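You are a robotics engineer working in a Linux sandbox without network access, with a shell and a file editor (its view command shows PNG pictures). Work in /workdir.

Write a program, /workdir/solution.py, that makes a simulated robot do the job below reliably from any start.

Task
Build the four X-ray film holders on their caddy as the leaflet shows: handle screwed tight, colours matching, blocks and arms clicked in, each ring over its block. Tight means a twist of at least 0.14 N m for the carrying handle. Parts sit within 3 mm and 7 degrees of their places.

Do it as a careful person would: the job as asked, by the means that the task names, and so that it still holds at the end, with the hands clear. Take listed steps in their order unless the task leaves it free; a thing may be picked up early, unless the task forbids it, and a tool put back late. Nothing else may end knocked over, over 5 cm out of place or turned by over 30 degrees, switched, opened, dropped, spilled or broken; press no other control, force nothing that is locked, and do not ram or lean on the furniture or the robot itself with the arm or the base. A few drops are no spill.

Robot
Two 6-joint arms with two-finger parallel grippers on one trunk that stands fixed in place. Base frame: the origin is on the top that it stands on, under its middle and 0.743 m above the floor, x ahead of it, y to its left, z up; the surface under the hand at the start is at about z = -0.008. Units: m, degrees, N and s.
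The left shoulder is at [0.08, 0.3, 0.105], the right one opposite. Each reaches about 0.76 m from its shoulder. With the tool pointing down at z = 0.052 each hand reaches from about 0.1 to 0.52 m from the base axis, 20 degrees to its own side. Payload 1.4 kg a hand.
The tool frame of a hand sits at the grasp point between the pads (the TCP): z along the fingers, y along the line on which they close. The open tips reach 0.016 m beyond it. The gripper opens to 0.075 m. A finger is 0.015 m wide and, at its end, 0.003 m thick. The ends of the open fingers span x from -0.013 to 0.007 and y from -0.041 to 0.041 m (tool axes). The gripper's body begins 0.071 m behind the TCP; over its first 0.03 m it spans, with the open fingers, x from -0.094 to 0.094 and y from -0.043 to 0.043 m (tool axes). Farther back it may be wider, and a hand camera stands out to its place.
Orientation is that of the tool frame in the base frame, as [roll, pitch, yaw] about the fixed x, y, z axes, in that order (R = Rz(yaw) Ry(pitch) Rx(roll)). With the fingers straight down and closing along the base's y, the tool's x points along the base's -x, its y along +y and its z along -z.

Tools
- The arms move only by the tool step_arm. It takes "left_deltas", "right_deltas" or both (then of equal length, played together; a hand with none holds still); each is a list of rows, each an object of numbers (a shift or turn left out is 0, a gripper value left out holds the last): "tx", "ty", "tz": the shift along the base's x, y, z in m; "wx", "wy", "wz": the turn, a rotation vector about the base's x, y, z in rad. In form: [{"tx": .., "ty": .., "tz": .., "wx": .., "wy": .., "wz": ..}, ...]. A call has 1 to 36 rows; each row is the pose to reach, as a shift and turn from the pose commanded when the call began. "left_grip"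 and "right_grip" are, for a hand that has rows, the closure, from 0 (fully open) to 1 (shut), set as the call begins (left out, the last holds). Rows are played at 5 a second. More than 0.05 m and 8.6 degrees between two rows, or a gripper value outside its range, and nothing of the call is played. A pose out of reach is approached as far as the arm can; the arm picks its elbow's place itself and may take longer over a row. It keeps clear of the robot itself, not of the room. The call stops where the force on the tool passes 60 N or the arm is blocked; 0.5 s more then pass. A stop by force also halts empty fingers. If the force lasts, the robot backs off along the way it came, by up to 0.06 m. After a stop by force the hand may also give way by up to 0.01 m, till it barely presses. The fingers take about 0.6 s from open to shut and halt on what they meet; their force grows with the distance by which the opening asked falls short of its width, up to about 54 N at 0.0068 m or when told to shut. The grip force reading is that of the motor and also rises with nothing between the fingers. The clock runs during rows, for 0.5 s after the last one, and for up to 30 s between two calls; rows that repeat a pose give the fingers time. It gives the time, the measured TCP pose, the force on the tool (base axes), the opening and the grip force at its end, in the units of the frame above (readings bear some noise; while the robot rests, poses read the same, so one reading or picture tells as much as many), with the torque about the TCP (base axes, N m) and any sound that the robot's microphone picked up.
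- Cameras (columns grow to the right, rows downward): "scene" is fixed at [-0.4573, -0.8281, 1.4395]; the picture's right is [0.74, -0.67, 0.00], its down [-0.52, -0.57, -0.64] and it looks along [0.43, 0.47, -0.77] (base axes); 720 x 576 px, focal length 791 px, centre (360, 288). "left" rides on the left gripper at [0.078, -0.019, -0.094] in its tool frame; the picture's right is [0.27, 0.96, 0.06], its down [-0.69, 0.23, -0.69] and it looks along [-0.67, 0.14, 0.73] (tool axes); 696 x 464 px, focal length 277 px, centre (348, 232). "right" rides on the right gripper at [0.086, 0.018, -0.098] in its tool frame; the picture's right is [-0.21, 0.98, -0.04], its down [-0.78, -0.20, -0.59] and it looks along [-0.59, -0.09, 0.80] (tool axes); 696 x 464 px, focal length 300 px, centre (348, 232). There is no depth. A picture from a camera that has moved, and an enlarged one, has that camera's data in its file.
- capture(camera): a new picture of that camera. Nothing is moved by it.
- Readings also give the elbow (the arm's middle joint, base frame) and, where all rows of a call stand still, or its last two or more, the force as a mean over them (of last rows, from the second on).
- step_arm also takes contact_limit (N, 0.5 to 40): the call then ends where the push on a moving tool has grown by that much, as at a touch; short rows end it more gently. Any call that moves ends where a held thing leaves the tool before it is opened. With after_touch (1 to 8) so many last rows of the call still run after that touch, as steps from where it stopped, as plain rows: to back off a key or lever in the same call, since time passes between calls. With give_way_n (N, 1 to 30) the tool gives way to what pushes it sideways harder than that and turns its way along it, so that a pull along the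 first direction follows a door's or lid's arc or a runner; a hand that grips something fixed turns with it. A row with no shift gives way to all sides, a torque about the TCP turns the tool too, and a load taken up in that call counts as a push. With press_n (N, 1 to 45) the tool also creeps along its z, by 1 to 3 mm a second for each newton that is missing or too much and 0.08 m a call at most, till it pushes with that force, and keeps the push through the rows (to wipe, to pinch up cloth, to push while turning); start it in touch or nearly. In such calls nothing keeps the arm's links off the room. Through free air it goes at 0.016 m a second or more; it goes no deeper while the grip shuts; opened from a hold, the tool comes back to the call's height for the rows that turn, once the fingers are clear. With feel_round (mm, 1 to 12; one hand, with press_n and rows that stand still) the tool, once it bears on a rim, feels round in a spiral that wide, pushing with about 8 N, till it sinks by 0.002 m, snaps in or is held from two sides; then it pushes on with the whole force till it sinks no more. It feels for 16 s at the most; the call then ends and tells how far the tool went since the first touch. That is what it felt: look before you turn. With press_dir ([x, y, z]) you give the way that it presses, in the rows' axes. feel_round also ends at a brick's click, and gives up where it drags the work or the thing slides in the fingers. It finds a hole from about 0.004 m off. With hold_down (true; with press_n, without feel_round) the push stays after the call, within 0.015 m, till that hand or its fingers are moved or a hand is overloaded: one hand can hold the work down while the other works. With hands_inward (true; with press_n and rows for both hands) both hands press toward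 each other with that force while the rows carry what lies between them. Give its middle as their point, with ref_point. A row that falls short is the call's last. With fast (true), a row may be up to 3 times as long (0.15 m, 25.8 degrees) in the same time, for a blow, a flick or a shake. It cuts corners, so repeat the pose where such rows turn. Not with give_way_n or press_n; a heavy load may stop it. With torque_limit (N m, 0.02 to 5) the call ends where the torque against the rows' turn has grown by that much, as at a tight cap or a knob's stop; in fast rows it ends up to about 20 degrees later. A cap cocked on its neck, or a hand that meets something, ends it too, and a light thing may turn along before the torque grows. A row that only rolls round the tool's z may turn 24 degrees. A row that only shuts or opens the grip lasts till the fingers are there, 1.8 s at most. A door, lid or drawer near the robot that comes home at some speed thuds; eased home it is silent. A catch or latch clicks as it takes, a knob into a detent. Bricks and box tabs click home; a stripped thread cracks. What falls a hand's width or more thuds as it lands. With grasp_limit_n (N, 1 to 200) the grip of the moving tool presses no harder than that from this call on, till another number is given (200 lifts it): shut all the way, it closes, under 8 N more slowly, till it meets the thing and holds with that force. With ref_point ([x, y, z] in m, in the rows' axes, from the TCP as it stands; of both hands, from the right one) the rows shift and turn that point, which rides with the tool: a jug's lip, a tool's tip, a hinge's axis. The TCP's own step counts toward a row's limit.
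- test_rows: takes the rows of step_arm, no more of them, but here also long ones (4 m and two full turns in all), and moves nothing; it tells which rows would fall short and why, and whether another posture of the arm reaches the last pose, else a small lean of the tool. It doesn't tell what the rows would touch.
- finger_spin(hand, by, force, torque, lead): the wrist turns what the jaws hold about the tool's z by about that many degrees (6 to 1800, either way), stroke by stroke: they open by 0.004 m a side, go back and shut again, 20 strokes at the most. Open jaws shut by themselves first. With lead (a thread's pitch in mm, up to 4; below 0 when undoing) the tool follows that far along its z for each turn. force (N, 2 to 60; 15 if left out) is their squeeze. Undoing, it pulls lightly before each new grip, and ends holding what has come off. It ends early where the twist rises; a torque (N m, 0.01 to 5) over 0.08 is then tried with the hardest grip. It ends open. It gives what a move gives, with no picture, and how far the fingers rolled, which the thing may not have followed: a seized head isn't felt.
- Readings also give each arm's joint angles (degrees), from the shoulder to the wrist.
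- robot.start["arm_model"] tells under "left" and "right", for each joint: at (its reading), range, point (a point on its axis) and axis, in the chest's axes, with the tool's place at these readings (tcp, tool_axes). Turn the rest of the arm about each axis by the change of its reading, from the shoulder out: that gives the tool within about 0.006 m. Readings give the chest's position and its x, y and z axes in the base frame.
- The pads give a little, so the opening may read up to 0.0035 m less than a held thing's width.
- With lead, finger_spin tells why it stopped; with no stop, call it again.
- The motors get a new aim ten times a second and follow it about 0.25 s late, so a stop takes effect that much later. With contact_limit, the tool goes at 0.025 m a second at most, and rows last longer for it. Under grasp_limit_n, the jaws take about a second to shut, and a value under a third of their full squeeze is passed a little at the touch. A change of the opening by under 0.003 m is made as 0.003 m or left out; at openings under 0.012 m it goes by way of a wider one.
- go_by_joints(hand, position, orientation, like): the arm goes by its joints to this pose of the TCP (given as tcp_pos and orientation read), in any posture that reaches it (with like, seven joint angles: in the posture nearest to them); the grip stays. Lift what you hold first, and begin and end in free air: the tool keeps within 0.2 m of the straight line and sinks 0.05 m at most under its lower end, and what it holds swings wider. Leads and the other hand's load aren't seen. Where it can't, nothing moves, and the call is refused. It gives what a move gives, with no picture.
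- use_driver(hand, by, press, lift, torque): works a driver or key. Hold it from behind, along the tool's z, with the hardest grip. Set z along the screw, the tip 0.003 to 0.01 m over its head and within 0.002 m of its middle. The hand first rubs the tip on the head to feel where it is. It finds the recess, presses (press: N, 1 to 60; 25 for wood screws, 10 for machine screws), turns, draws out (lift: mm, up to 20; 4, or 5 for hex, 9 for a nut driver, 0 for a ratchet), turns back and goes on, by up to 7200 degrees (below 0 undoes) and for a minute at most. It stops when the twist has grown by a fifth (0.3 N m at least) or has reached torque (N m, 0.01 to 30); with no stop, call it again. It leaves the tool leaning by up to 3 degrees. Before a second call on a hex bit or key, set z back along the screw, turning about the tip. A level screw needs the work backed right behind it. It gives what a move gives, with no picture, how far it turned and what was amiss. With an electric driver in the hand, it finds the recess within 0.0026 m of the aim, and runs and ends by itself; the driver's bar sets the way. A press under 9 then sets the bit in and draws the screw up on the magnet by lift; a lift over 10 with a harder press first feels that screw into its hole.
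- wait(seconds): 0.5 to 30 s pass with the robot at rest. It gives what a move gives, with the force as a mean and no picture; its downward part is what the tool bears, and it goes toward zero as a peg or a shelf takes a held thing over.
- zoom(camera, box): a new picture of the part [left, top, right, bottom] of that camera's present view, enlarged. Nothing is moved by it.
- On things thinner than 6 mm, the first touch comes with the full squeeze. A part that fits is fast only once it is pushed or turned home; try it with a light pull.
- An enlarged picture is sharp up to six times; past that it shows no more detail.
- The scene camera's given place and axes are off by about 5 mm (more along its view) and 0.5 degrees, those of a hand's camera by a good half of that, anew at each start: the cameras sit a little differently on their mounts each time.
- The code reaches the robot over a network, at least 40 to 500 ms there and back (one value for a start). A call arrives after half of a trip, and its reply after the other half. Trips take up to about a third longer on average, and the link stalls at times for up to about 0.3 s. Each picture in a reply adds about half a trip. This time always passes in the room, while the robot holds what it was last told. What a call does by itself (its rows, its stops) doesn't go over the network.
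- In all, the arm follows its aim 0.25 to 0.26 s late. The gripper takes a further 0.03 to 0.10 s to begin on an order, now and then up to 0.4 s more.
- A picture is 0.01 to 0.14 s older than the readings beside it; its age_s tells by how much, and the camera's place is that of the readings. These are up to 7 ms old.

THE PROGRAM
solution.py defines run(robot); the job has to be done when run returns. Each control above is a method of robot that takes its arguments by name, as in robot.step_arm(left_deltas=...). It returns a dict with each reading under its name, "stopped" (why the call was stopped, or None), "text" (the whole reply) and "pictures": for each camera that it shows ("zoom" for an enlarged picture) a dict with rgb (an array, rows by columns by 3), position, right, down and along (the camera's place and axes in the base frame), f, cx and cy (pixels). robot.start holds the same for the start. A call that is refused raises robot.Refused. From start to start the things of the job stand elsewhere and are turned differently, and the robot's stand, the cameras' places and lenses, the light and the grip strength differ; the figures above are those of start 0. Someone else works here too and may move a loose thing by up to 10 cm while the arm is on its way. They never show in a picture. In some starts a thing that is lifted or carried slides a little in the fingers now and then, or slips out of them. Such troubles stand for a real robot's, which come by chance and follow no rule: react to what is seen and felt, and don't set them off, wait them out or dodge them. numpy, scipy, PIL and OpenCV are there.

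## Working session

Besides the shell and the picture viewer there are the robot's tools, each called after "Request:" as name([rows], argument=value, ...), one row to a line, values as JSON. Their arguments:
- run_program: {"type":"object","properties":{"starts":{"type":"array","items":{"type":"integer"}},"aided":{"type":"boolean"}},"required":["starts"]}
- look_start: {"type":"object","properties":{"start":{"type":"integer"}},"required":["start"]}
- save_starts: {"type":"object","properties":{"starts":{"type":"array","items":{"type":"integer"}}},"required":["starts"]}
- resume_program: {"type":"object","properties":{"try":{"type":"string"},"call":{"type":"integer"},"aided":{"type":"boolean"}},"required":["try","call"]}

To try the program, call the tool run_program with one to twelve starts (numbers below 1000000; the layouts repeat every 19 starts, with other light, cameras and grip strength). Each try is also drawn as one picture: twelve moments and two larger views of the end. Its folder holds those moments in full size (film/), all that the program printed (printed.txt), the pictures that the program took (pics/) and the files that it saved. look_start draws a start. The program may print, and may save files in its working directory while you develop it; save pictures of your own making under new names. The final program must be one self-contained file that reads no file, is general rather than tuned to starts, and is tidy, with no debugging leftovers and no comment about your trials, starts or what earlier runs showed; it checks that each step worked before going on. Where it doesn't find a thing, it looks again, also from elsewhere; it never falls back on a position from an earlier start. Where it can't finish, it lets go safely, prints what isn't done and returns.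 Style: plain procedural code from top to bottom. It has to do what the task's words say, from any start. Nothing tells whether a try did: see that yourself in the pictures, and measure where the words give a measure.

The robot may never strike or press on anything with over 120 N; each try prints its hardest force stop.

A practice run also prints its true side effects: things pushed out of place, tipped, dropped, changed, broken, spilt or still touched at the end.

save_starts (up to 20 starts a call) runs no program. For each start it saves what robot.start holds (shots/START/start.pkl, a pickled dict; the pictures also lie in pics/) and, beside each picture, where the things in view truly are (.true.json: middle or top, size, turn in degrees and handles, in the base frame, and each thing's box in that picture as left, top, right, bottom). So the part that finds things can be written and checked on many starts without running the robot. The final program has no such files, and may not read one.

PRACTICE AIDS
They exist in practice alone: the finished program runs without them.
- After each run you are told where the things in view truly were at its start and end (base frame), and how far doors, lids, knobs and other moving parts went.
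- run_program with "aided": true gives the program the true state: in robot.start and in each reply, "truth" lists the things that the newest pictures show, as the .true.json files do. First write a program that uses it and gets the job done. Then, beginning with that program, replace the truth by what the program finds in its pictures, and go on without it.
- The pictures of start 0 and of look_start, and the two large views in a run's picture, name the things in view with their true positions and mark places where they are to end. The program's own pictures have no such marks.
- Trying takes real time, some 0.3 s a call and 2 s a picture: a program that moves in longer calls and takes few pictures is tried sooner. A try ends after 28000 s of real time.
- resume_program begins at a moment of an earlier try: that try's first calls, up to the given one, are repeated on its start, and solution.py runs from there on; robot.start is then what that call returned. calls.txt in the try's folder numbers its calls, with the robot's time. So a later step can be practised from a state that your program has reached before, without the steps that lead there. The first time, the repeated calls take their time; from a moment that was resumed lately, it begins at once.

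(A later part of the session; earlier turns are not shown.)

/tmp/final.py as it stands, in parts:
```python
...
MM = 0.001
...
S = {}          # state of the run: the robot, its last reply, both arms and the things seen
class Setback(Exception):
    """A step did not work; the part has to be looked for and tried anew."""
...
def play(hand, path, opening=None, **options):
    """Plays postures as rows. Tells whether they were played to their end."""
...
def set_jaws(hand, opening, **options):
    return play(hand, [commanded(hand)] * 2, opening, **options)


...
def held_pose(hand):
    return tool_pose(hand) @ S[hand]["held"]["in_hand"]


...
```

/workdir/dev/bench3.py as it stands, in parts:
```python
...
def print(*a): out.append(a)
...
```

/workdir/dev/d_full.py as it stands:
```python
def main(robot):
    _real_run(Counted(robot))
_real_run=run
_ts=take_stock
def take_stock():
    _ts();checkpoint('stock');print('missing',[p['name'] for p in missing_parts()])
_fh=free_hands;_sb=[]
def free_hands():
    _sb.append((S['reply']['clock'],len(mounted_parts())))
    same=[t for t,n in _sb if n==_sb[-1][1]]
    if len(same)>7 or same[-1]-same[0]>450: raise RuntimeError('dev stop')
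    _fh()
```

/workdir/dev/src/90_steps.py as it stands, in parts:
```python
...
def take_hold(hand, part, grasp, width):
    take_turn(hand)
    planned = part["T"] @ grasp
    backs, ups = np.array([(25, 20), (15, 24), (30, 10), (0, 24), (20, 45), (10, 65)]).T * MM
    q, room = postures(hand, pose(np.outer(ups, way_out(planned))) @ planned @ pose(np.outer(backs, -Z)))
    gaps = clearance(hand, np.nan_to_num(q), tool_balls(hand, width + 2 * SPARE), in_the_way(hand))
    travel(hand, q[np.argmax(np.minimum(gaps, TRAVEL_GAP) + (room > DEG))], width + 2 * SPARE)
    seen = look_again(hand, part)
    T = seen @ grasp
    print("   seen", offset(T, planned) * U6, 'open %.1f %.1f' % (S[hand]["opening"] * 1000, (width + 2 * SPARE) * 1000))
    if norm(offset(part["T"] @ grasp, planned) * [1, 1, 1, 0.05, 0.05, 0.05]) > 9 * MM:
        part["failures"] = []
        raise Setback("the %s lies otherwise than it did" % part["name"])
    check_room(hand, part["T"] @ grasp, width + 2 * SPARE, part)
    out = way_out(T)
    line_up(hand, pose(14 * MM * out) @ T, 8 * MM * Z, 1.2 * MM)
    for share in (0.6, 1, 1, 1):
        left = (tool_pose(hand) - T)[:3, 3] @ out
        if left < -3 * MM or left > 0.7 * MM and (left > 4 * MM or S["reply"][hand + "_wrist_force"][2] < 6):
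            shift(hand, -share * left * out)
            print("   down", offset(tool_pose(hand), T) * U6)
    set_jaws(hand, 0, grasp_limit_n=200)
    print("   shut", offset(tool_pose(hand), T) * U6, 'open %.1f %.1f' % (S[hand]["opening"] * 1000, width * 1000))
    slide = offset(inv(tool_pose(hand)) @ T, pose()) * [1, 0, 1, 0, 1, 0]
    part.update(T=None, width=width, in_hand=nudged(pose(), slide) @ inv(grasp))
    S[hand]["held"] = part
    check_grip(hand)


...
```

Request:
run_program(starts=[23,27,29,30,33,34,36,37,38,39,41,45], aided=true)

```text
start 23: the program ran to its end; ended at 1502 s after 670 calls; force stops 0; side effects: none; picture: runs/031_start23/film.png
truly, at the start (base frame, m): blue aiming ring middle [0.36, 0.414, 0.008], turned 128.0 degrees; yellow aiming ring middle [0.382, -0.32, 0.008], turned -168.0 degrees; green aiming ring middle [0.263, -0.248, 0.008], turned -37.0 degrees; carrying handle middle [0.379, 0.218, 0.065], turned -30.0 degrees; blue bite block middle [0.186, 0.332, 0.013], turned 55.0 degrees; blue aiming arm middle [0.445, 0.28, 0.008], turned -172.0 degrees; yellow bite block middle [0.493, -0.227, 0.014], turned 115.0 degrees; yellow aiming arm middle [0.444, -0.163, 0.008], turned -4.0 degrees; red bite block middle [0.249, 0.431, 0.017], turned 147.0 degrees; red aiming arm middle [0.461, 0.367, 0.008], turned 43.0 degrees; green bite block middle [0.165, -0.184, 0.013], turned 126.0 degrees; green aiming arm middle [0.273, -0.138, 0.008], turned -22.0 degrees; holder caddy middle [0.323, 0.084, 0.014], turned -89.0 degrees; film holder work board middle [0.324, 0.058, 0.005], turned -89.0 degrees; leaflet middle [0.593, 0.07, 0.126], turned -90.0 degrees
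truly, at the end (base frame, m): blue aiming ring middle [0.366, 0.147, 0.099], turned 92.0 degrees; yellow aiming ring middle [0.37, 0.022, 0.099], turned -90.0 degrees; red aiming ring middle [0.276, 0.144, 0.099], turned 93.0 degrees; green aiming ring middle [0.28, 0.019, 0.099], turned -88.0 degrees; carrying handle middle [0.323, 0.083, 0.078], turned -139.0 degrees; blue bite block middle [0.366, 0.138, 0.03], turned -88.0 degrees; blue aiming arm middle [0.365, 0.164, 0.085], turned -88.0 degrees; yellow bite block middle [0.37, 0.032, 0.03], turned -88.0 degrees; yellow aiming arm middle [0.37, 0.006, 0.085], turned -90.0 degrees; red bite block middle [0.276, 0.135, 0.03], turned -88.0 degrees; red aiming arm middle [0.275, 0.161, 0.085], turned -87.0 degrees; green bite block middle [0.28, 0.029, 0.03], turned -88.0 degrees; green aiming arm middle [0.28, 0.003, 0.085], turned -88.0 degrees; holder caddy middle [0.323, 0.083, 0.014], turned -88.0 degrees; leaflet middle [0.593, 0.07, 0.126], turned -90.0 degrees; film holder work board middle [0.324, 0.058, 0.005], turned -89.0 degrees

start 27: the program ran to its end; ended at 1382 s after 713 calls; force stops 0; side effects: none; picture: runs/031_start27/film.png
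truly, at the start (base frame, m): blue aiming ring middle [0.451, 0.451, 0.011], turned -40.0 degrees; yellow aiming ring middle [0.489, -0.224, 0.011], turned -88.0 degrees; red aiming ring middle [0.232, 0.432, 0.011], turned 25.0 degrees; green aiming ring middle [0.249, -0.258, 0.011], turned -180.0 degrees; carrying handle middle [0.409, 0.285, 0.068], turned -126.0 degrees; blue bite block middle [0.288, 0.334, 0.016], turned 119.0 degrees; blue aiming arm middle [0.336, 0.501, 0.009], turned -102.0 degrees; yellow bite block middle [0.261, -0.113, 0.02], turned -75.0 degrees; yellow aiming arm middle [0.534, -0.131, 0.008], turned 164.0 degrees; red bite block middle [0.147, 0.227, 0.012], turned 58.0 degrees; red aiming arm middle [0.338, 0.362, 0.011], turned 16.0 degrees; green bite block middle [0.367, -0.252, 0.02], turned 79.0 degrees; green aiming arm middle [0.42, -0.149, 0.058], turned -87.0 degrees; holder caddy middle [0.36, 0.135, 0.017], turned -87.0 degrees; film holder work board middle [0.362, 0.108, 0.008], turned -87.0 degrees; leaflet middle [0.616, 0.123, 0.129], turned -87.0 degrees
truly, at the end (base frame, m): blue aiming ring middle [0.402, 0.2, 0.102], turned 93.0 degrees; yellow aiming ring middle [0.408, 0.075, 0.102], turned -88.0 degrees; red aiming ring middle [0.311, 0.196, 0.102], turned 94.0 degrees; green aiming ring middle [0.318, 0.07, 0.102], turned -87.0 degrees; carrying handle middle [0.36, 0.135, 0.082], turned -15.0 degrees; blue bite block middle [0.402, 0.191, 0.034], turned -87.0 degrees; blue aiming arm middle [0.401, 0.217, 0.089], turned -87.0 degrees; yellow bite block middle [0.408, 0.085, 0.034], turned -87.0 degrees; yellow aiming arm middle [0.409, 0.058, 0.089], turned -88.0 degrees; red bite block middle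 [0.312, 0.186, 0.034], turned -87.0 degrees; red aiming arm middle [0.31, 0.212, 0.089], turned -86.0 degrees; green bite block middle [0.317, 0.08, 0.034], turned -87.0 degrees; green aiming arm middle [0.319, 0.054, 0.089], turned -87.0 degrees; holder caddy middle [0.36, 0.135, 0.017], turned -87.0 degrees; film holder work board middle [0.362, 0.108, 0.008], turned -87.0 degrees; leaflet middle [0.616, 0.123, 0.129], turned -87.0 degrees

start 29: the program ran to its end; ended at 1404 s after 658 calls; force stops 0; side effects: none; picture: runs/031_start29/film.png
truly, at the start (base frame, m): blue aiming ring middle [0.192, -0.249, 0.006], turned 166.0 degrees; yellow aiming ring middle [0.357, -0.29, 0.006], turned 54.0 degrees; red aiming ring middle [0.251, 0.391, 0.006], turned 81.0 degrees; green aiming ring middle [0.38, 0.446, 0.006], turned 120.0 degrees; carrying handle middle [0.418, 0.231, 0.062], turned -75.0 degrees; blue bite block middle [0.215, 0.312, 0.006], turned 122.0 degrees; blue aiming arm middle [0.486, 0.336, 0.006], turned -130.0 degrees; yellow bite block middle [0.3, -0.157, 0.014], turned 175.0 degrees; yellow aiming arm middle [0.456, -0.238, 0.004], turned -124.0 degrees; red bite block middle [0.254, 0.216, 0.014], turned -8.0 degrees; red aiming arm middle [0.335, 0.347, 0.006], turned -86.0 degrees; green bite block middle [0.105, -0.022, 0.007], turned 108.0 degrees; green aiming arm middle [0.446, -0.311, -0.002], turned -96.0 degrees; holder caddy middle [0.356, 0.104, 0.011], turned -96.0 degrees; film holder work board middle [0.354, 0.078, 0.002], turned -96.0 degrees; leaflet middle [0.613, 0.04, 0.124], turned -96.0 degrees
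truly, at the end (base frame, m): blue aiming ring middle [0.406, 0.16, 0.096], turned 84.0 degrees; yellow aiming ring middle [0.393, 0.037, 0.096], turned -96.0 degrees; red aiming ring middle [0.317, 0.17, 0.095], turned 84.0 degrees; green aiming ring middle [0.304, 0.047, 0.096], turned -96.0 degrees; carrying handle middle [0.355, 0.104, 0.075], turned 69.0 degrees; blue bite block middle [0.405, 0.151, 0.028], turned -96.0 degrees; blue aiming arm middle [0.408, 0.177, 0.082], turned -96.0 degrees; yellow bite block middle [0.394, 0.047, 0.028], turned -96.0 degrees; yellow aiming arm middle [0.392, 0.021, 0.082], turned -96.0 degrees; red bite block middle [0.317, 0.16, 0.028], turned -96.0 degrees; red aiming arm middle [0.319, 0.186, 0.082], turned -96.0 degrees; green bite block middle [0.306, 0.056, 0.028], turned -96.0 degrees; green aiming arm middle [0.303, 0.031, 0.082], turned -96.0 degrees; holder caddy middle [0.355, 0.104, 0.011], turned -96.0 degrees; film holder work board middle [0.354, 0.078, 0.002], turned -96.0 degrees

start 30: the program ran to its end; ended at 1437 s after 708 calls; force stops 0; side effects: none; picture: runs/031_start30/film.png
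truly, at the start (base frame, m): blue aiming ring middle [0.515, 0.286, 0.007], turned -91.0 degrees; yellow aiming ring middle [0.381, -0.402, 0.006], turned 68.0 degrees; red aiming ring middle [0.256, 0.397, 0.0], turned 11.0 degrees; green aiming ring middle [0.192, -0.347, 0.005], turned 63.0 degrees; carrying handle middle [0.432, 0.134, 0.062], turned -52.0 degrees; blue bite block middle [0.284, 0.231, 0.012], turned -150.0 degrees; blue aiming arm middle [0.429, 0.336, 0.007], turned -177.0 degrees; yellow bite block middle [0.263, -0.181, 0.016], turned 96.0 degrees; yellow aiming arm middle [0.461, -0.412, 0.004], turned -14.0 degrees; red bite block middle [0.226, 0.278, 0.014], turned -120.0 degrees; red aiming arm middle [0.389, 0.205, 0.013], turned -85.0 degrees; green bite block middle [0.323, -0.283, 0.016], turned 163.0 degrees; green aiming arm middle [0.494, -0.279, 0.005], turned -42.0 degrees; film holder work board middle [0.363, -0.016, 0.004], turned -92.0 degrees; holder caddy middle [0.364, 0.01, 0.013], turned -92.0 degrees; leaflet middle [0.618, -0.027, 0.126], turned -92.0 degrees
truly, at the end (base frame, m): blue aiming ring middle [0.41, 0.068, 0.096], turned 88.0 degrees; yellow aiming ring middle [0.405, -0.053, 0.096], turned -92.0 degrees; red aiming ring middle [0.323, 0.072, 0.096], turned 88.0 degrees; green aiming ring middle [0.318, -0.05, 0.096], turned -93.0 degrees; carrying handle middle [0.364, 0.009, 0.075], turned -144.0 degrees; blue bite block middle [0.41, 0.059, 0.029], turned -92.0 degrees; blue aiming arm middle [0.411, 0.084, 0.082], turned -92.0 degrees; yellow bite block middle [0.406, -0.044, 0.029], turned -93.0 degrees; yellow aiming arm middle [0.405, -0.069, 0.082], turned -92.0 degrees; red bite block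 middle [0.322, 0.063, 0.029], turned -92.0 degrees; red aiming arm middle [0.323, 0.088, 0.082], turned -92.0 degrees; green bite block middle [0.318, -0.04, 0.029], turned -93.0 degrees; green aiming arm middle [0.317, -0.066, 0.082], turned -93.0 degrees

start 33: the program ran to its end; ended at 1506 s after 690 calls; force stops 0; side effects: none; picture: runs/031_start33/film.png
truly, at the start (base frame, m): blue aiming ring middle [0.425, 0.431, 0.006], turned 158.0 degrees; yellow aiming ring middle [0.443, -0.314, 0.007], turned -93.0 degrees; red aiming ring middle [0.242, 0.356, 0.009], turned 179.0 degrees; green aiming ring middle [0.192, -0.341, 0.009], turned 179.0 degrees; carrying handle middle [0.354, 0.217, 0.066], turned 68.0 degrees; blue bite block middle [0.179, 0.192, 0.014], turned 33.0 degrees; blue aiming arm middle [0.4, 0.277, 0.056], turned -2.0 degrees; yellow bite block middle [0.371, -0.282, 0.018], turned 89.0 degrees; yellow aiming arm middle [0.313, -0.291, 0.01], turned 170.0 degrees; red bite block middle [0.163, 0.253, 0.018], turned 90.0 degrees; red aiming arm middle [0.301, 0.275, 0.01], turned 32.0 degrees; green aiming arm middle [0.287, -0.212, 0.01], turned -28.0 degrees; holder caddy middle [0.298, 0.06, 0.015], turned -92.0 degrees; film holder work board middle [0.297, 0.033, 0.006], turned -92.0 degrees; leaflet middle [0.557, 0.016, 0.128], turned -92.0 degrees
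truly, at the end (base frame, m): blue aiming ring middle [0.344, 0.121, 0.1], turned 89.0 degrees; yellow aiming ring middle [0.341, -0.003, 0.1], turned -92.0 degrees; red aiming ring middle [0.255, 0.124, 0.1], turned 88.0 degrees; green aiming ring middle [0.251, -0.001, 0.1], turned -91.0 degrees; carrying handle middle [0.298, 0.06, 0.079], turned -108.0 degrees; blue bite block middle [0.344, 0.112, 0.032], turned -91.0 degrees; blue aiming arm middle [0.345, 0.138, 0.086], turned -91.0 degrees; yellow bite block middle [0.341, 0.006, 0.032], turned -92.0 degrees; yellow aiming arm middle [0.34, -0.02, 0.086], turned -92.0 degrees; red bite block middle [0.254, 0.114, 0.032], turned -92.0 degrees; red aiming arm middle [0.255, 0.14, 0.086], turned -92.0 degrees; green bite block middle [0.251, 0.009, 0.032], turned -92.0 degrees; green aiming arm middle [0.251, -0.017, 0.086], turned -91.0 degrees; holder caddy middle [0.298, 0.06, 0.015], turned -92.0 degrees

start 34: the program ran to its end; ended at 1443 s after 720 calls; force stops 0; side effects: none; picture: runs/031_start34/film.png
truly, at the start (base frame, m): blue aiming ring middle [0.326, -0.207, 0.011], turned 37.0 degrees; yellow aiming ring middle [0.438, 0.5, 0.011], turned -43.0 degrees; red aiming ring middle [0.236, 0.459, 0.011], turned 87.0 degrees; green aiming ring middle [0.218, -0.292, 0.008], turned 44.0 degrees; carrying handle middle [0.394, 0.292, 0.068], turned 86.0 degrees; blue aiming arm middle [0.391, 0.331, 0.011], turned 109.0 degrees; yellow bite block middle [0.476, -0.295, 0.016], turned -22.0 degrees; yellow aiming arm middle [0.388, -0.14, 0.017], turned -105.0 degrees; red bite block middle [0.147, 0.193, 0.012], turned -120.0 degrees; red aiming arm middle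 [0.33, 0.33, 0.011], turned 18.0 degrees; green bite block middle [0.134, -0.082, 0.012], turned -5.0 degrees; green aiming arm middle [0.509, -0.146, 0.008], turned 179.0 degrees; holder caddy middle [0.357, 0.139, 0.016], turned -90.0 degrees; film holder work board middle [0.357, 0.112, 0.007], turned -90.0 degrees; leaflet middle [0.626, 0.126, 0.129], turned -90.0 degrees
truly, at the end (base frame, m): blue aiming ring middle [0.402, 0.203, 0.103], turned 90.0 degrees; yellow aiming ring middle [0.403, 0.076, 0.103], turned -89.0 degrees; red aiming ring middle [0.31, 0.202, 0.103], turned 91.0 degrees; green aiming ring middle [0.312, 0.075, 0.103], turned -89.0 degrees; carrying handle middle [0.357, 0.139, 0.082], turned -14.0 degrees; blue bite block middle [0.402, 0.193, 0.033], turned -90.0 degrees; blue aiming arm middle [0.402, 0.22, 0.089], turned -90.0 degrees; yellow bite block middle [0.403, 0.086, 0.033], turned -90.0 degrees; yellow aiming arm middle [0.403, 0.059, 0.089], turned -89.0 degrees; red bite block middle [0.31, 0.192, 0.033], turned -90.0 degrees; red aiming arm middle [0.31, 0.219, 0.089], turned -89.0 degrees; green bite block middle [0.311, 0.085, 0.033], turned -89.0 degrees; green aiming arm middle [0.312, 0.059, 0.089], turned -89.0 degrees; holder caddy middle [0.357, 0.139, 0.016], turned -90.0 degrees; film holder work board middle [0.357, 0.112, 0.007], turned -90.0 degrees; leaflet middle [0.626, 0.126, 0.129], turned -90.0 degrees

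start 36: the program ran to its end; ended at 1341 s after 653 calls; force stops 0; side effects: none; picture: runs/031_start36/film.png
truly, at the start (base frame, m): blue aiming ring middle [0.397, 0.539, 0.006], turned 28.0 degrees; yellow aiming ring middle [0.296, -0.178, 0.01], turned -131.0 degrees; red aiming ring middle [0.228, 0.534, 0.008], turned 115.0 degrees; green aiming ring middle [0.227, -0.234, 0.01], turned 80.0 degrees; carrying handle middle [0.381, 0.288, 0.065], turned 168.0 degrees; blue bite block middle [0.18, 0.307, 0.011], turned -67.0 degrees; blue aiming arm middle [0.471, 0.431, 0.008], turned -16.0 degrees; yellow bite block middle [0.473, -0.136, 0.018], turned -61.0 degrees; yellow aiming arm middle [0.48, -0.228, 0.008], turned 162.0 degrees; red bite block middle [0.246, 0.397, 0.019], turned 32.0 degrees; red aiming arm middle [0.318, 0.44, 0.011], turned 178.0 degrees; green bite block middle [0.171, 0.005, 0.015], turned -72.0 degrees; green aiming arm middle [0.398, -0.205, 0.011], turned -165.0 degrees; holder caddy middle [0.329, 0.164, 0.016], turned -90.0 degrees; film holder work board middle [0.329, 0.138, 0.007], turned -90.0 degrees; leaflet middle [0.59, 0.143, 0.129], turned -91.0 degrees
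truly, at the end (base frame, m): blue aiming ring middle [0.373, 0.224, 0.098], turned 89.0 degrees; yellow aiming ring middle [0.372, 0.103, 0.098], turned -91.0 degrees; red aiming ring middle [0.286, 0.225, 0.098], turned 86.0 degrees; green aiming ring middle [0.284, 0.104, 0.098], turned -90.0 degrees; carrying handle middle [0.329, 0.164, 0.078], turned -100.0 degrees; blue bite block middle [0.373, 0.214, 0.032], turned -91.0 degrees; blue aiming arm middle [0.374, 0.24, 0.085], turned -91.0 degrees; yellow bite block middle [0.372, 0.112, 0.032], turned -92.0 degrees; yellow aiming arm middle [0.371, 0.087, 0.085], turned -91.0 degrees; red bite block middle [0.286, 0.216, 0.032], turned -90.0 degrees; red aiming arm middle [0.287, 0.241, 0.085], turned -94.0 degrees; green bite block middle [0.284, 0.113, 0.032], turned -91.0 degrees; green aiming arm middle [0.284, 0.088, 0.085], turned -90.0 degrees; holder caddy middle [0.329, 0.164, 0.016], turned -91.0 degrees; leaflet middle [0.59, 0.143, 0.129], turned -91.0 degrees; film holder work board middle [0.329, 0.138, 0.007], turned -90.0 degrees

start 37: the program ran to its end; ended at 1619 s after 724 calls; force stops 0; side effects: none; picture: runs/031_start37/film.png
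truly, at the start (base frame, m): blue aiming ring middle [0.507, 0.315, 0.006], turned -92.0 degrees; yellow aiming ring middle [0.284, -0.301, 0.006], turned -103.0 degrees; red aiming ring middle [0.281, 0.366, 0.003], turned 114.0 degrees; green aiming ring middle [0.377, -0.383, 0.006], turned 159.0 degrees; carrying handle middle [0.444, 0.129, 0.061], turned -50.0 degrees; blue bite block middle [0.216, 0.242, 0.006], turned 114.0 degrees; blue aiming arm middle [0.533, 0.214, 0.002], turned 66.0 degrees; yellow aiming arm middle [0.515, -0.351, -0.002], turned 128.0 degrees; red bite block middle [0.207, 0.095, 0.007], turned 167.0 degrees; red aiming arm middle [0.363, 0.172, 0.006], turned -2.0 degrees; green bite block middle [0.148, -0.227, 0.007], turned -84.0 degrees; green aiming arm middle [0.41, -0.254, 0.006], turned -27.0 degrees; film holder work board middle [0.363, -0.037, 0.002], turned -93.0 degrees; holder caddy middle [0.364, -0.01, 0.011], turned -93.0 degrees; leaflet middle [0.63, -0.059, 0.124], turned -94.0 degrees
truly, at the end (base frame, m): blue aiming ring middle [0.412, 0.049, 0.095], turned 86.0 degrees; yellow aiming ring middle [0.406, -0.073, 0.095], turned -92.0 degrees; red aiming ring middle [0.324, 0.053, 0.095], turned 87.0 degrees; green aiming ring middle [0.318, -0.069, 0.095], turned -93.0 degrees; carrying handle middle [0.365, -0.01, 0.074], turned 146.0 degrees; blue bite block middle [0.411, 0.039, 0.027], turned -92.0 degrees; blue aiming arm middle [0.413, 0.065, 0.081], turned -94.0 degrees; yellow bite block middle [0.406, -0.064, 0.027], turned -93.0 degrees; yellow aiming arm middle [0.405, -0.09, 0.081], turned -92.0 degrees; red bite block middle [0.323, 0.044, 0.027], turned -93.0 degrees; red aiming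 arm middle [0.324, 0.07, 0.081], turned -93.0 degrees; green bite block middle [0.318, -0.059, 0.027], turned -93.0 degrees; green aiming arm middle [0.317, -0.085, 0.081], turned -93.0 degrees

start 38: the program ran to its end; ended at 1429 s after 736 calls; force stops 0; side effects: none; picture: runs/031_start38/film.png
truly, at the start (base frame, m): blue aiming ring middle [0.439, 0.355, 0.007], turned -138.0 degrees; yellow aiming ring middle [0.406, -0.342, 0.007], turned 7.0 degrees; red aiming ring middle [0.178, 0.389, 0.004], turned 93.0 degrees; green aiming ring middle [0.274, -0.374, 0.006], turned -88.0 degrees; carrying handle middle [0.375, 0.196, 0.064], turned 35.0 degrees; blue bite block middle [0.17, 0.296, 0.004], turned 159.0 degrees; blue aiming arm middle [0.472, 0.261, 0.004], turned 175.0 degrees; yellow bite block middle [0.319, -0.224, 0.015], turned -146.0 degrees; yellow aiming arm middle [0.49, -0.372, 0.001], turned 80.0 degrees; red bite block middle [0.27, 0.284, 0.015], turned 26.0 degrees; red aiming arm middle [0.332, 0.424, 0.003], turned -142.0 degrees; green bite block middle [0.075, -0.144, 0.008], turned 168.0 degrees; green aiming arm middle [0.496, -0.241, 0.004], turned -177.0 degrees; holder caddy middle [0.341, 0.046, 0.013], turned -89.0 degrees; film holder work board middle [0.341, 0.019, 0.003], turned -89.0 degrees; leaflet middle [0.605, 0.036, 0.125], turned -88.0 degrees
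truly, at the end (base frame, m): blue aiming ring middle [0.387, 0.111, 0.098], turned 90.0 degrees; yellow aiming ring middle [0.386, -0.015, 0.098], turned -91.0 degrees; red aiming ring middle [0.296, 0.111, 0.098], turned 91.0 degrees; green aiming ring middle [0.296, -0.015, 0.098], turned -91.0 degrees; carrying handle middle [0.341, 0.048, 0.078], turned -162.0 degrees; blue bite block middle [0.387, 0.101, 0.029], turned -90.0 degrees; blue aiming arm middle [0.387, 0.128, 0.084], turned -90.0 degrees; yellow bite block middle [0.387, -0.005, 0.029], turned -91.0 degrees; yellow aiming arm middle [0.386, -0.032, 0.084], turned -91.0 degrees; red bite block middle [0.296, 0.101, 0.029], turned -90.0 degrees; red aiming arm middle [0.295, 0.128, 0.084], turned -89.0 degrees; green bite block middle [0.295, -0.005, 0.029], turned -90.0 degrees; green aiming arm middle [0.295, -0.032, 0.084], turned -91.0 degrees; holder caddy middle [0.341, 0.048, 0.013], turned -90.0 degrees

start 39: the program ran to its end; ended at 1514 s after 690 calls; force stops 0; side effects: none; picture: runs/031_start39/film.png
truly, at the start (base frame, m): blue aiming ring middle [0.518, 0.293, 0.005], turned 174.0 degrees; yellow aiming ring middle [0.371, -0.449, 0.001], turned -174.0 degrees; red aiming ring middle [0.151, -0.4, 0.002], turned -175.0 degrees; green aiming ring middle [0.281, 0.299, 0.005], turned 164.0 degrees; carrying handle middle [0.402, 0.107, 0.06], turned -148.0 degrees; blue bite block middle [0.171, 0.086, 0.002], turned 43.0 degrees; blue aiming arm middle [0.351, 0.206, 0.005], turned -1.0 degrees; yellow bite block middle [0.475, -0.383, 0.006], turned 83.0 degrees; yellow aiming arm middle [0.379, -0.367, 0.005], turned 33.0 degrees; red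 aiming arm middle [0.455, 0.218, 0.005], turned -11.0 degrees; green bite block middle [0.215, -0.211, 0.013], turned -102.0 degrees; green aiming arm middle [0.309, -0.185, 0.005], turned -126.0 degrees; leaflet middle [0.603, -0.112, 0.124], turned -99.0 degrees; film holder work board middle [0.348, -0.042, 0.002], turned -97.0 degrees; holder caddy middle [0.351, -0.016, 0.011], turned -97.0 degrees
truly, at the end (base frame, m): blue aiming ring middle [0.402, 0.039, 0.093], turned 84.0 degrees; yellow aiming ring middle [0.388, -0.081, 0.093], turned -97.0 degrees; red aiming ring middle [0.315, 0.049, 0.093], turned 83.0 degrees; green aiming ring middle [0.301, -0.071, 0.093], turned -97.0 degrees; carrying handle middle [0.352, -0.016, 0.073], turned -149.0 degrees; blue bite block middle [0.401, 0.03, 0.026], turned -96.0 degrees; blue aiming arm middle [0.404, 0.055, 0.08], turned -96.0 degrees; yellow bite block middle [0.389, -0.072, 0.026], turned -97.0 degrees; yellow aiming arm middle [0.386, -0.097, 0.08], turned -97.0 degrees; red bite block middle [0.314, 0.04, 0.026], turned -97.0 degrees; red aiming arm middle [0.317, 0.065, 0.08], turned -97.0 degrees; green bite block middle [0.302, -0.062, 0.026], turned -97.0 degrees; green aiming arm middle [0.299, -0.087, 0.08], turned -98.0 degrees; leaflet middle [0.603, -0.112, 0.124], turned -99.0 degrees

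start 41: the program ran to its end; ended at 1410 s after 677 calls; force stops 0; side effects: none; picture: runs/031_start41/film.png
truly, at the start (base frame, m): blue aiming ring middle [0.351, 0.321, 0.007], turned -96.0 degrees; yellow aiming ring middle [0.399, -0.394, 0.007], turned 78.0 degrees; red aiming ring middle [0.132, 0.17, -0.001], turned 21.0 degrees; green aiming ring middle [0.251, -0.444, 0.004], turned -169.0 degrees; carrying handle middle [0.448, 0.112, 0.064], turned -46.0 degrees; blue bite block middle [0.162, 0.266, 0.004], turned -122.0 degrees; blue aiming arm middle [0.537, 0.318, 0.004], turned 71.0 degrees; yellow bite block middle [0.323, -0.289, 0.016], turned 144.0 degrees; yellow aiming arm middle [0.481, -0.338, 0.006], turned -29.0 degrees; red bite block middle [0.243, -0.275, 0.016], turned 90.0 degrees; red aiming arm middle [0.417, 0.239, 0.007], turned -106.0 degrees; green bite block middle [0.24, 0.07, 0.016], turned -166.0 degrees; green aiming arm middle [0.367, -0.295, 0.006], turned 117.0 degrees; film holder work board middle [0.36, -0.045, 0.004], turned -95.0 degrees; holder caddy middle [0.362, -0.018, 0.013], turned -95.0 degrees; leaflet middle [0.613, -0.069, 0.125], turned -95.0 degrees
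truly, at the end (base frame, m): blue aiming ring middle [0.414, 0.04, 0.098], turned 85.0 degrees; yellow aiming ring middle [0.402, -0.085, 0.098], turned -95.0 degrees; red aiming ring middle [0.323, 0.048, 0.098], turned 85.0 degrees; green aiming ring middle [0.312, -0.077, 0.098], turned -96.0 degrees; carrying handle middle [0.363, -0.019, 0.078], turned 150.0 degrees; blue bite block middle [0.413, 0.03, 0.029], turned -95.0 degrees; blue aiming arm middle [0.415, 0.057, 0.084], turned -95.0 degrees; yellow bite block middle [0.403, -0.076, 0.029], turned -95.0 degrees; yellow aiming arm middle [0.401, -0.102, 0.084], turned -95.0 degrees; red bite block middle [0.322, 0.039, 0.029], turned -95.0 degrees; red aiming arm middle [0.325, 0.065, 0.084], turned -95.0 degrees; green bite block middle [0.313, -0.067, 0.029], turned -95.0 degrees; green aiming arm middle [0.31, -0.094, 0.084], turned -96.0 degrees

start 45: the program ran to its end; ended at 1559 s after 858 calls; force stops 0; side effects: none; picture: runs/031_start45/film.png
truly, at the start (base frame, m): blue aiming ring middle [0.316, 0.385, 0.003], turned 4.0 degrees; yellow aiming ring middle [0.276, 0.271, 0.006], turned -24.0 degrees; red aiming ring middle [0.423, -0.376, 0.006], turned -73.0 degrees; green aiming ring middle [0.228, -0.423, 0.003], turned -38.0 degrees; carrying handle middle [0.387, 0.147, 0.063], turned -118.0 degrees; blue bite block middle [0.196, 0.324, 0.007], turned -34.0 degrees; blue aiming arm middle [0.394, 0.389, 0.002], turned 146.0 degrees; yellow bite block middle [0.304, -0.283, 0.015], turned -9.0 degrees; yellow aiming arm middle [0.343, -0.298, 0.006], turned 175.0 degrees; red bite block middle [0.237, 0.155, 0.015], turned -117.0 degrees;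 red aiming arm middle [0.31, 0.17, 0.006], turned 18.0 degrees; green bite block middle [0.229, -0.198, 0.015], turned -73.0 degrees; green aiming arm middle [0.311, -0.149, 0.006], turned -95.0 degrees; goods tray middle [0.339, -0.371, -0.119], turned -92.0 degrees; film holder work board middle [0.346, -0.021, 0.002], turned -92.0 degrees; holder caddy middle [0.347, 0.006, 0.012], turned -92.0 degrees
truly, at the end (base frame, m): blue aiming ring middle [0.395, 0.068, 0.098], turned 89.0 degrees; yellow aiming ring middle [0.391, -0.059, 0.098], turned -92.0 degrees; red aiming ring middle [0.304, 0.071, 0.098], turned 88.0 degrees; green aiming ring middle [0.299, -0.056, 0.098], turned -92.0 degrees; carrying handle middle [0.347, 0.006, 0.077], turned -66.0 degrees; blue bite block middle [0.394, 0.058, 0.028], turned -91.0 degrees; blue aiming arm middle [0.395, 0.084, 0.084], turned -91.0 degrees; yellow bite block middle [0.391, -0.049, 0.028], turned -92.0 degrees; yellow aiming arm middle [0.39, -0.075, 0.084], turned -92.0 degrees; red bite block middle [0.303, 0.061, 0.028], turned -92.0 degrees; red aiming arm middle [0.304, 0.087, 0.084], turned -92.0 degrees; green bite block middle [0.3, -0.046, 0.028], turned -92.0 degrees; green aiming arm middle [0.299, -0.072, 0.084], turned -92.0 degrees; goods tray middle [0.339, -0.371, -0.119], turned -92.0 degrees
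```

```bash
cd /workdir/dev; ./chk 031 | cut -d' ' -f1-7 | tr '\n' ';'; echo; ./sb 031 | tr '\n' ';' | sed 's/;#/\n#/g; s/ than it did//g' | sed -E "s/!! \{'stopped in[^;]*;//g"; cp -r src /tmp/src_031
```

```text
031_start23 snaps 8 plans 23 setbacks 1;031_start27 snaps 8 plans 26 setbacks 3;031_start29 snaps 8 plans 24 setbacks 0;031_start30 snaps 8 plans 24 setbacks 1;031_start33 snaps 8 plans 28 setbacks 5;031_start34 snaps 8 plans 24 setbacks 1;031_start36 snaps 8 plans 24 setbacks 1;031_start37 snaps 8 plans 24 setbacks 2;031_start38 snaps 8 plans 23 setbacks 1;031_start39 snaps 8 plans 25 setbacks 1;031_start41 snaps 8 plans 22 setbacks 1;031_start45 snaps 8 plans 24 setbacks 3;
# 031_start23 1694 1497 669 ; tight 1192 0.52 @133; S:blue block lies otherwise @245
# 031_start27 1615 1380 712 ; tight 1185 0.73 @138; S:red arm lies otherwise @480; S:there is no room for hand at red arm @482; S:green ring did not go all way in @657
# 031_start29 1558 1400 657 ; tight 1290 0.54 @147
# 031_start30 1540 1433 707 ; tight 1440 0.49 @177; S:blue arm is not where it was @405
# 031_start33 1669 1503 689 ; tight 1230 0.55 @153; S:blue block lies otherwise @266; S:no clear way for left arm @341; S:there is no room for hand at red arm @499,519; S:red ring is not where it was @656
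# 031_start34 1568 1440 719 ; tight 1178 0.48 @156; !! {'stopped': 'stopped in row 6 (right hand): held thing left tool; commanded pose is @657;  commanded pose is now meas @657; S:right arm did not get where it was sent @658
# 031_start36 1544 1339 652 ; tight 1440 0.63 @145; S:blue block lies otherwise @270
# 031_start37 1738 1614 723 ; tight 1695 0.45 @204; S:left arm can't reach that far @414; S:blue ring lies otherwise @646
# 031_start38 1599 1426 735 ; missing ['red ring'] @115; tight 1538 0.44 @198; S:blue block lies otherwise @313
# 031_start39 1612 1509 689 ; tight 1462 0.65 @161; S:blue block lies otherwise @276
# 031_start41 1577 1405 676 ; tight 1155 0.54 @174; !! {'stopped': "stopped in row 12 (left hand): arm was blocked (arm near robot's body) @254;  command @254; S:left arm did not get where it was sent @255
# 031_start45 1826 1555 857 ; tight 1508 0.52 @320; S:blue block lies otherwise @458; S:there is no room for hand at yellow arm @490; S:red arm lies otherwise @681;
```

```bash
cd /workdir/dev; ./lg 031_start27 632 690 | cut -c1-110 | grep -v -E '^[0-9]+ (work|line|down|fit)' | head -22; echo; ./lg 031_start41 244 262 | cut -c1-150 | grep -v -E '^[0-9]+ (work|line|down)'; grep -A12 '^== 254' ../runs/031_start41/texts.txt | cut -c1-260 | head -9
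```

```text
635 seat [ 0.24 1.21 0.03 2.93 -0.4 0.33]
635 green ring
635 plan left w14 lean +30>+30 SEAT [1.2 1.2|0.4 0.2]
637 seen [-3.63 -0.12 0.58 -0.28 0.12 -0.36] open 22.1 22.3
641 shut [ 0.13 0.82 -2.81 0.38 0.26 0.06] open 12.8 13.3
645 hand [ 3.81 2.78 5.02 -12.51 1.06 7.8 ] 0.89 0.89 6
649 hand [ 0.04 -0.07 0.13 0.28 -0.04 -0.11] 0.94 0.94 6
649 miss [-0.21 1.22 46.41] [-0.14 0.02 0.08]
652 hand [ 0.07 -0.12 -0.15 0.3 0.06 -0.1 ] 0.96 0.96 6
652 miss [-0.35 -0.08 49.1 ] [-0.63 -0.07 0.06]
653 in [-0.74 -0.29 26.3 -0.15 -0.12 -0.22] [2.2, -1.0, 0.5]
655 low [-0.16 -0.47 10.58 -0.99 -1.2 -0.48] [0.1, 0.2, 7.8]
656 low [ 0.5 -1.66 9.87 -2.06 -2.36 -0.64] [-3.2, 3.7, 10.7]
657 low [ 1.49 -1.66 9.18 -2.68 -3.38 -0.71] [-5.3, 3.8, 16.9]
657 SETBACK the green ring did not go all the way in
661 hand [ 1.3 0.06 -0.78 -0.93 3.41 -0.36] 0.86 0.86 0
663 put [-1.1 2.2 1.22 0.33 0.46 0.29]
666 plan right w14 lean +23>+22 SEAT [0.4 0.7|0.1 0.2]
669 seen [ 1.67 3.81 1.64 0.04 -0.15 1.31] open 22.7 22.3
675 shut [-0.17 0.86 1.54 0.74 -0.1 -0.28] open 12.2 13.3
680 hand [-0.1 -0.36 1.05 -0.06 -0.29 0.39] 0.99 1.00 6
683 hand [ 0.32 0.05 -0.43 0.28 -0.03 0.03] 1.00 1.00 6

244 push 12 [-1.35 -0.93 -1.99 -0.21 0.31 -0.04] [0.1, 0.0, 11.5]
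245 push 22 [-4.63 -2.58 -5.39 -0.72 1.05 -0.07] [-1.5, -0.2, 20.4]
246 push 30 [ -5.68 -4.54 -10.63 -1.22 1.77 -0.15] [-0.4, 1.5, 26.4]
247 !! {'heard': 'snap'}
247 push 37 [ -6.22 -5.5 -12.75 -1.49 1.87 -0.15] [-1.7, 1.1, 34.1]
251 blue block
251 plan left w32 lean -0>+0 tbl(14,-16,t0) [1.1 6.5|0.5 0.0]
254 !! {'stopped': "stopped in row 12 (left hand): the arm was blocked (arm near the robot's body); the commanded pos
254 !! {'stopped in row 12 (left hand)': "the arm was blocked (arm near the robot's body); the commanded pose is now 
255 sync left
255 SETBACK the left arm did not get where it was sent
255 plan left w32 lean -15>-15 tbl(13,0,t0) [1.2 6.0|0.9 0.0]
257 fit ['blue block'] 0.96 0.00 [179.29 257.05 6.64] up [-0.01 -0.99 -0.13]
257 seen [ 1.57 0.54 0.83 -0.97 -0.45 0.09] open 39.4 39.9
262 shut [-0.65 0.65 0.87 0.29 0.06 -0. ] open 30.4 30.9
== 254
clock: 531.2
left_tcp_pos: [0.1654, 0.282, 0.0922]
left_orientation: [-174.1, -0.1, -124.0]
left_wrist_force: [-0.8, -0.5, -2.2]
left_torque: [0.0, 0.01, 0.07]
left_opening: 0.0394
left_grasp_force: 0.1
left_joint angles: [-13.6, -36.5, 0.0, 137.1, 75.6, 85.6, 42.6]
```

```bash
cd /workdir/dev; awk '/^== 254/{p=1} /^== 255/{p=0} p' ../runs/031_start41/texts.txt | grep -v -E '^(left|right|chest|clock)' | head -8 | cut -c1-330; sed -n 1,78p src/40_room.py | sed -n '15,21p;38,78p'; grep -n -A22 "^def postures" src/10_kin.py | cut -d- -f2-; ./show 3 0.6 031_start27 637 644 651
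```

```text
== 254
stops so far: 1
stopped in row 12 (left hand): the arm was blocked (arm near the robot's body); the commanded pose is now the measured one
== 256
stops so far: 1
== 258
stops so far: 1
== 259


def standing(skip=()):
    """Body and pose of everything whose place is known."""
    return [(t["body"], t["T"]) for t in S["things"].values() if t["T"] is not None and t["name"] not in skip]


                beyond = np.maximum(out, 0)
                deepest = np.maximum(np.maximum(out[:, 0], out[:, 1]), out[:, 2])
                gap = np.minimum(gap, np.sqrt(np.einsum("nc,nc->n", beyond, beyond)) + np.minimum(deepest, 0))
            np.minimum.at(least, owner[near], gap - radii[near])
    return least


def tool_balls(hand, opening, load=None):
    """The hand's balls, the larger the farther they lie from the fingertips, and those of a load (body, pose)."""
    balls = hand_balls(hand, opening)
    balls[:, 3] += 0.03 * norm(balls[:, :3] - 0.01 * Z)
    if load is not None:
        carried = body_balls(load[0])
        balls = np.r_[balls, np.c_[place(load[1], carried[:, :3]), carried[:, 3] + 5 * MM]]
    return balls


def clearance(hand, q, balls, obstacles):
    """For each posture, the least gap between the arm and the obstacles or its own upper arm."""
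    if len(q) > 500:
        return np.concatenate([clearance(hand, q[i:i + 500], balls, obstacles) for i in range(0, len(q), 500)])
    frames = link_frames(hand, q)
    parts = [(k, b + [0, 0, 0, 8 * MM]) for k, b in LINK_BALLS.items()] + [(6, balls)]
    centres = np.concatenate([place(frames[k], b[:, :3]) for k, b in parts], 1)
    gaps = gaps_to(obstacles, centres, np.concatenate([b[:, 3] for _, b in parts]))
    by_arm = place(inv(frames[1]) @ frames[6], balls[:, :3])
    by_arm[..., 2] -= np.clip(by_arm[..., 2], 0, UPPER_ARM)
    return np.minimum(gaps, (norm(by_arm) - balls[:, 3]).min(-1, initial=1) - 0.039)


def postures(hand, T):
    """Joint angles for tool poses, and how much room each leaves to the joints' ends and to a straight elbow."""
    q = inverse(hand, T)
    return q, joint_room(hand, q - S[hand]["offsets"])


def effort(a, b):
    """About the seconds that a move between two postures takes."""
    return norm((a - b) * [2.2, 2.0, 1.6, 1.4, 1.4, 1.3])
```

View /tmp/m.png

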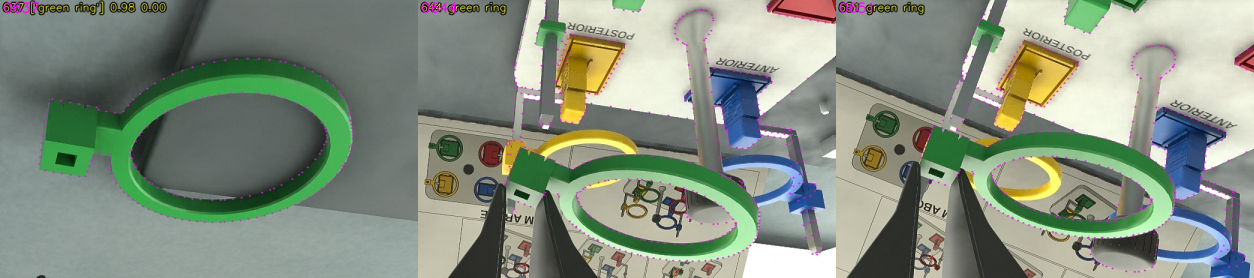

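```bash
cd /workdir/dev; cat d_full.py > d_drop.py; cat >> d_drop.py <<'EOF'
_pia=play_in_air;_drops=[];_rng=[]
def play_in_air(hand,path,opening=None):
    part=S[hand]['held']
    if part and len(path)>7 and sys._getframe(1).f_code.co_name=='travel' and part['name'] not in _drops:
        if not _rng: _rng.append(np.random.default_rng(int(abs(S['things']['caddy']['T'][1,3])*1e6)))
        if _rng[0].random()<{'handle':.6,'block':.25,'arm':.15,'ring':.4}[part['kind']]:
            _drops.append(part['name']);k=int(_rng[0].integers(len(path)//3,len(path)))
            play(hand,path[:k]);play(hand,list(path[k:k+2]),part['width']+14*MM);set_jaws(hand,part['width']+14*MM);set_jaws(hand,0)
            print('   !! DROP',part['name'],held_pose(hand)[:3,3]*1000);raise Setback('forced')
    return _pia(hand,path,opening)
EOF
sed -i 's/len(same)>7 or same\[-1\]-same\[0\]>450/len(same)>9 or same[-1]-same[0]>600/' d_drop.py; ./mk d_drop.py
```

```text
(no output)
```

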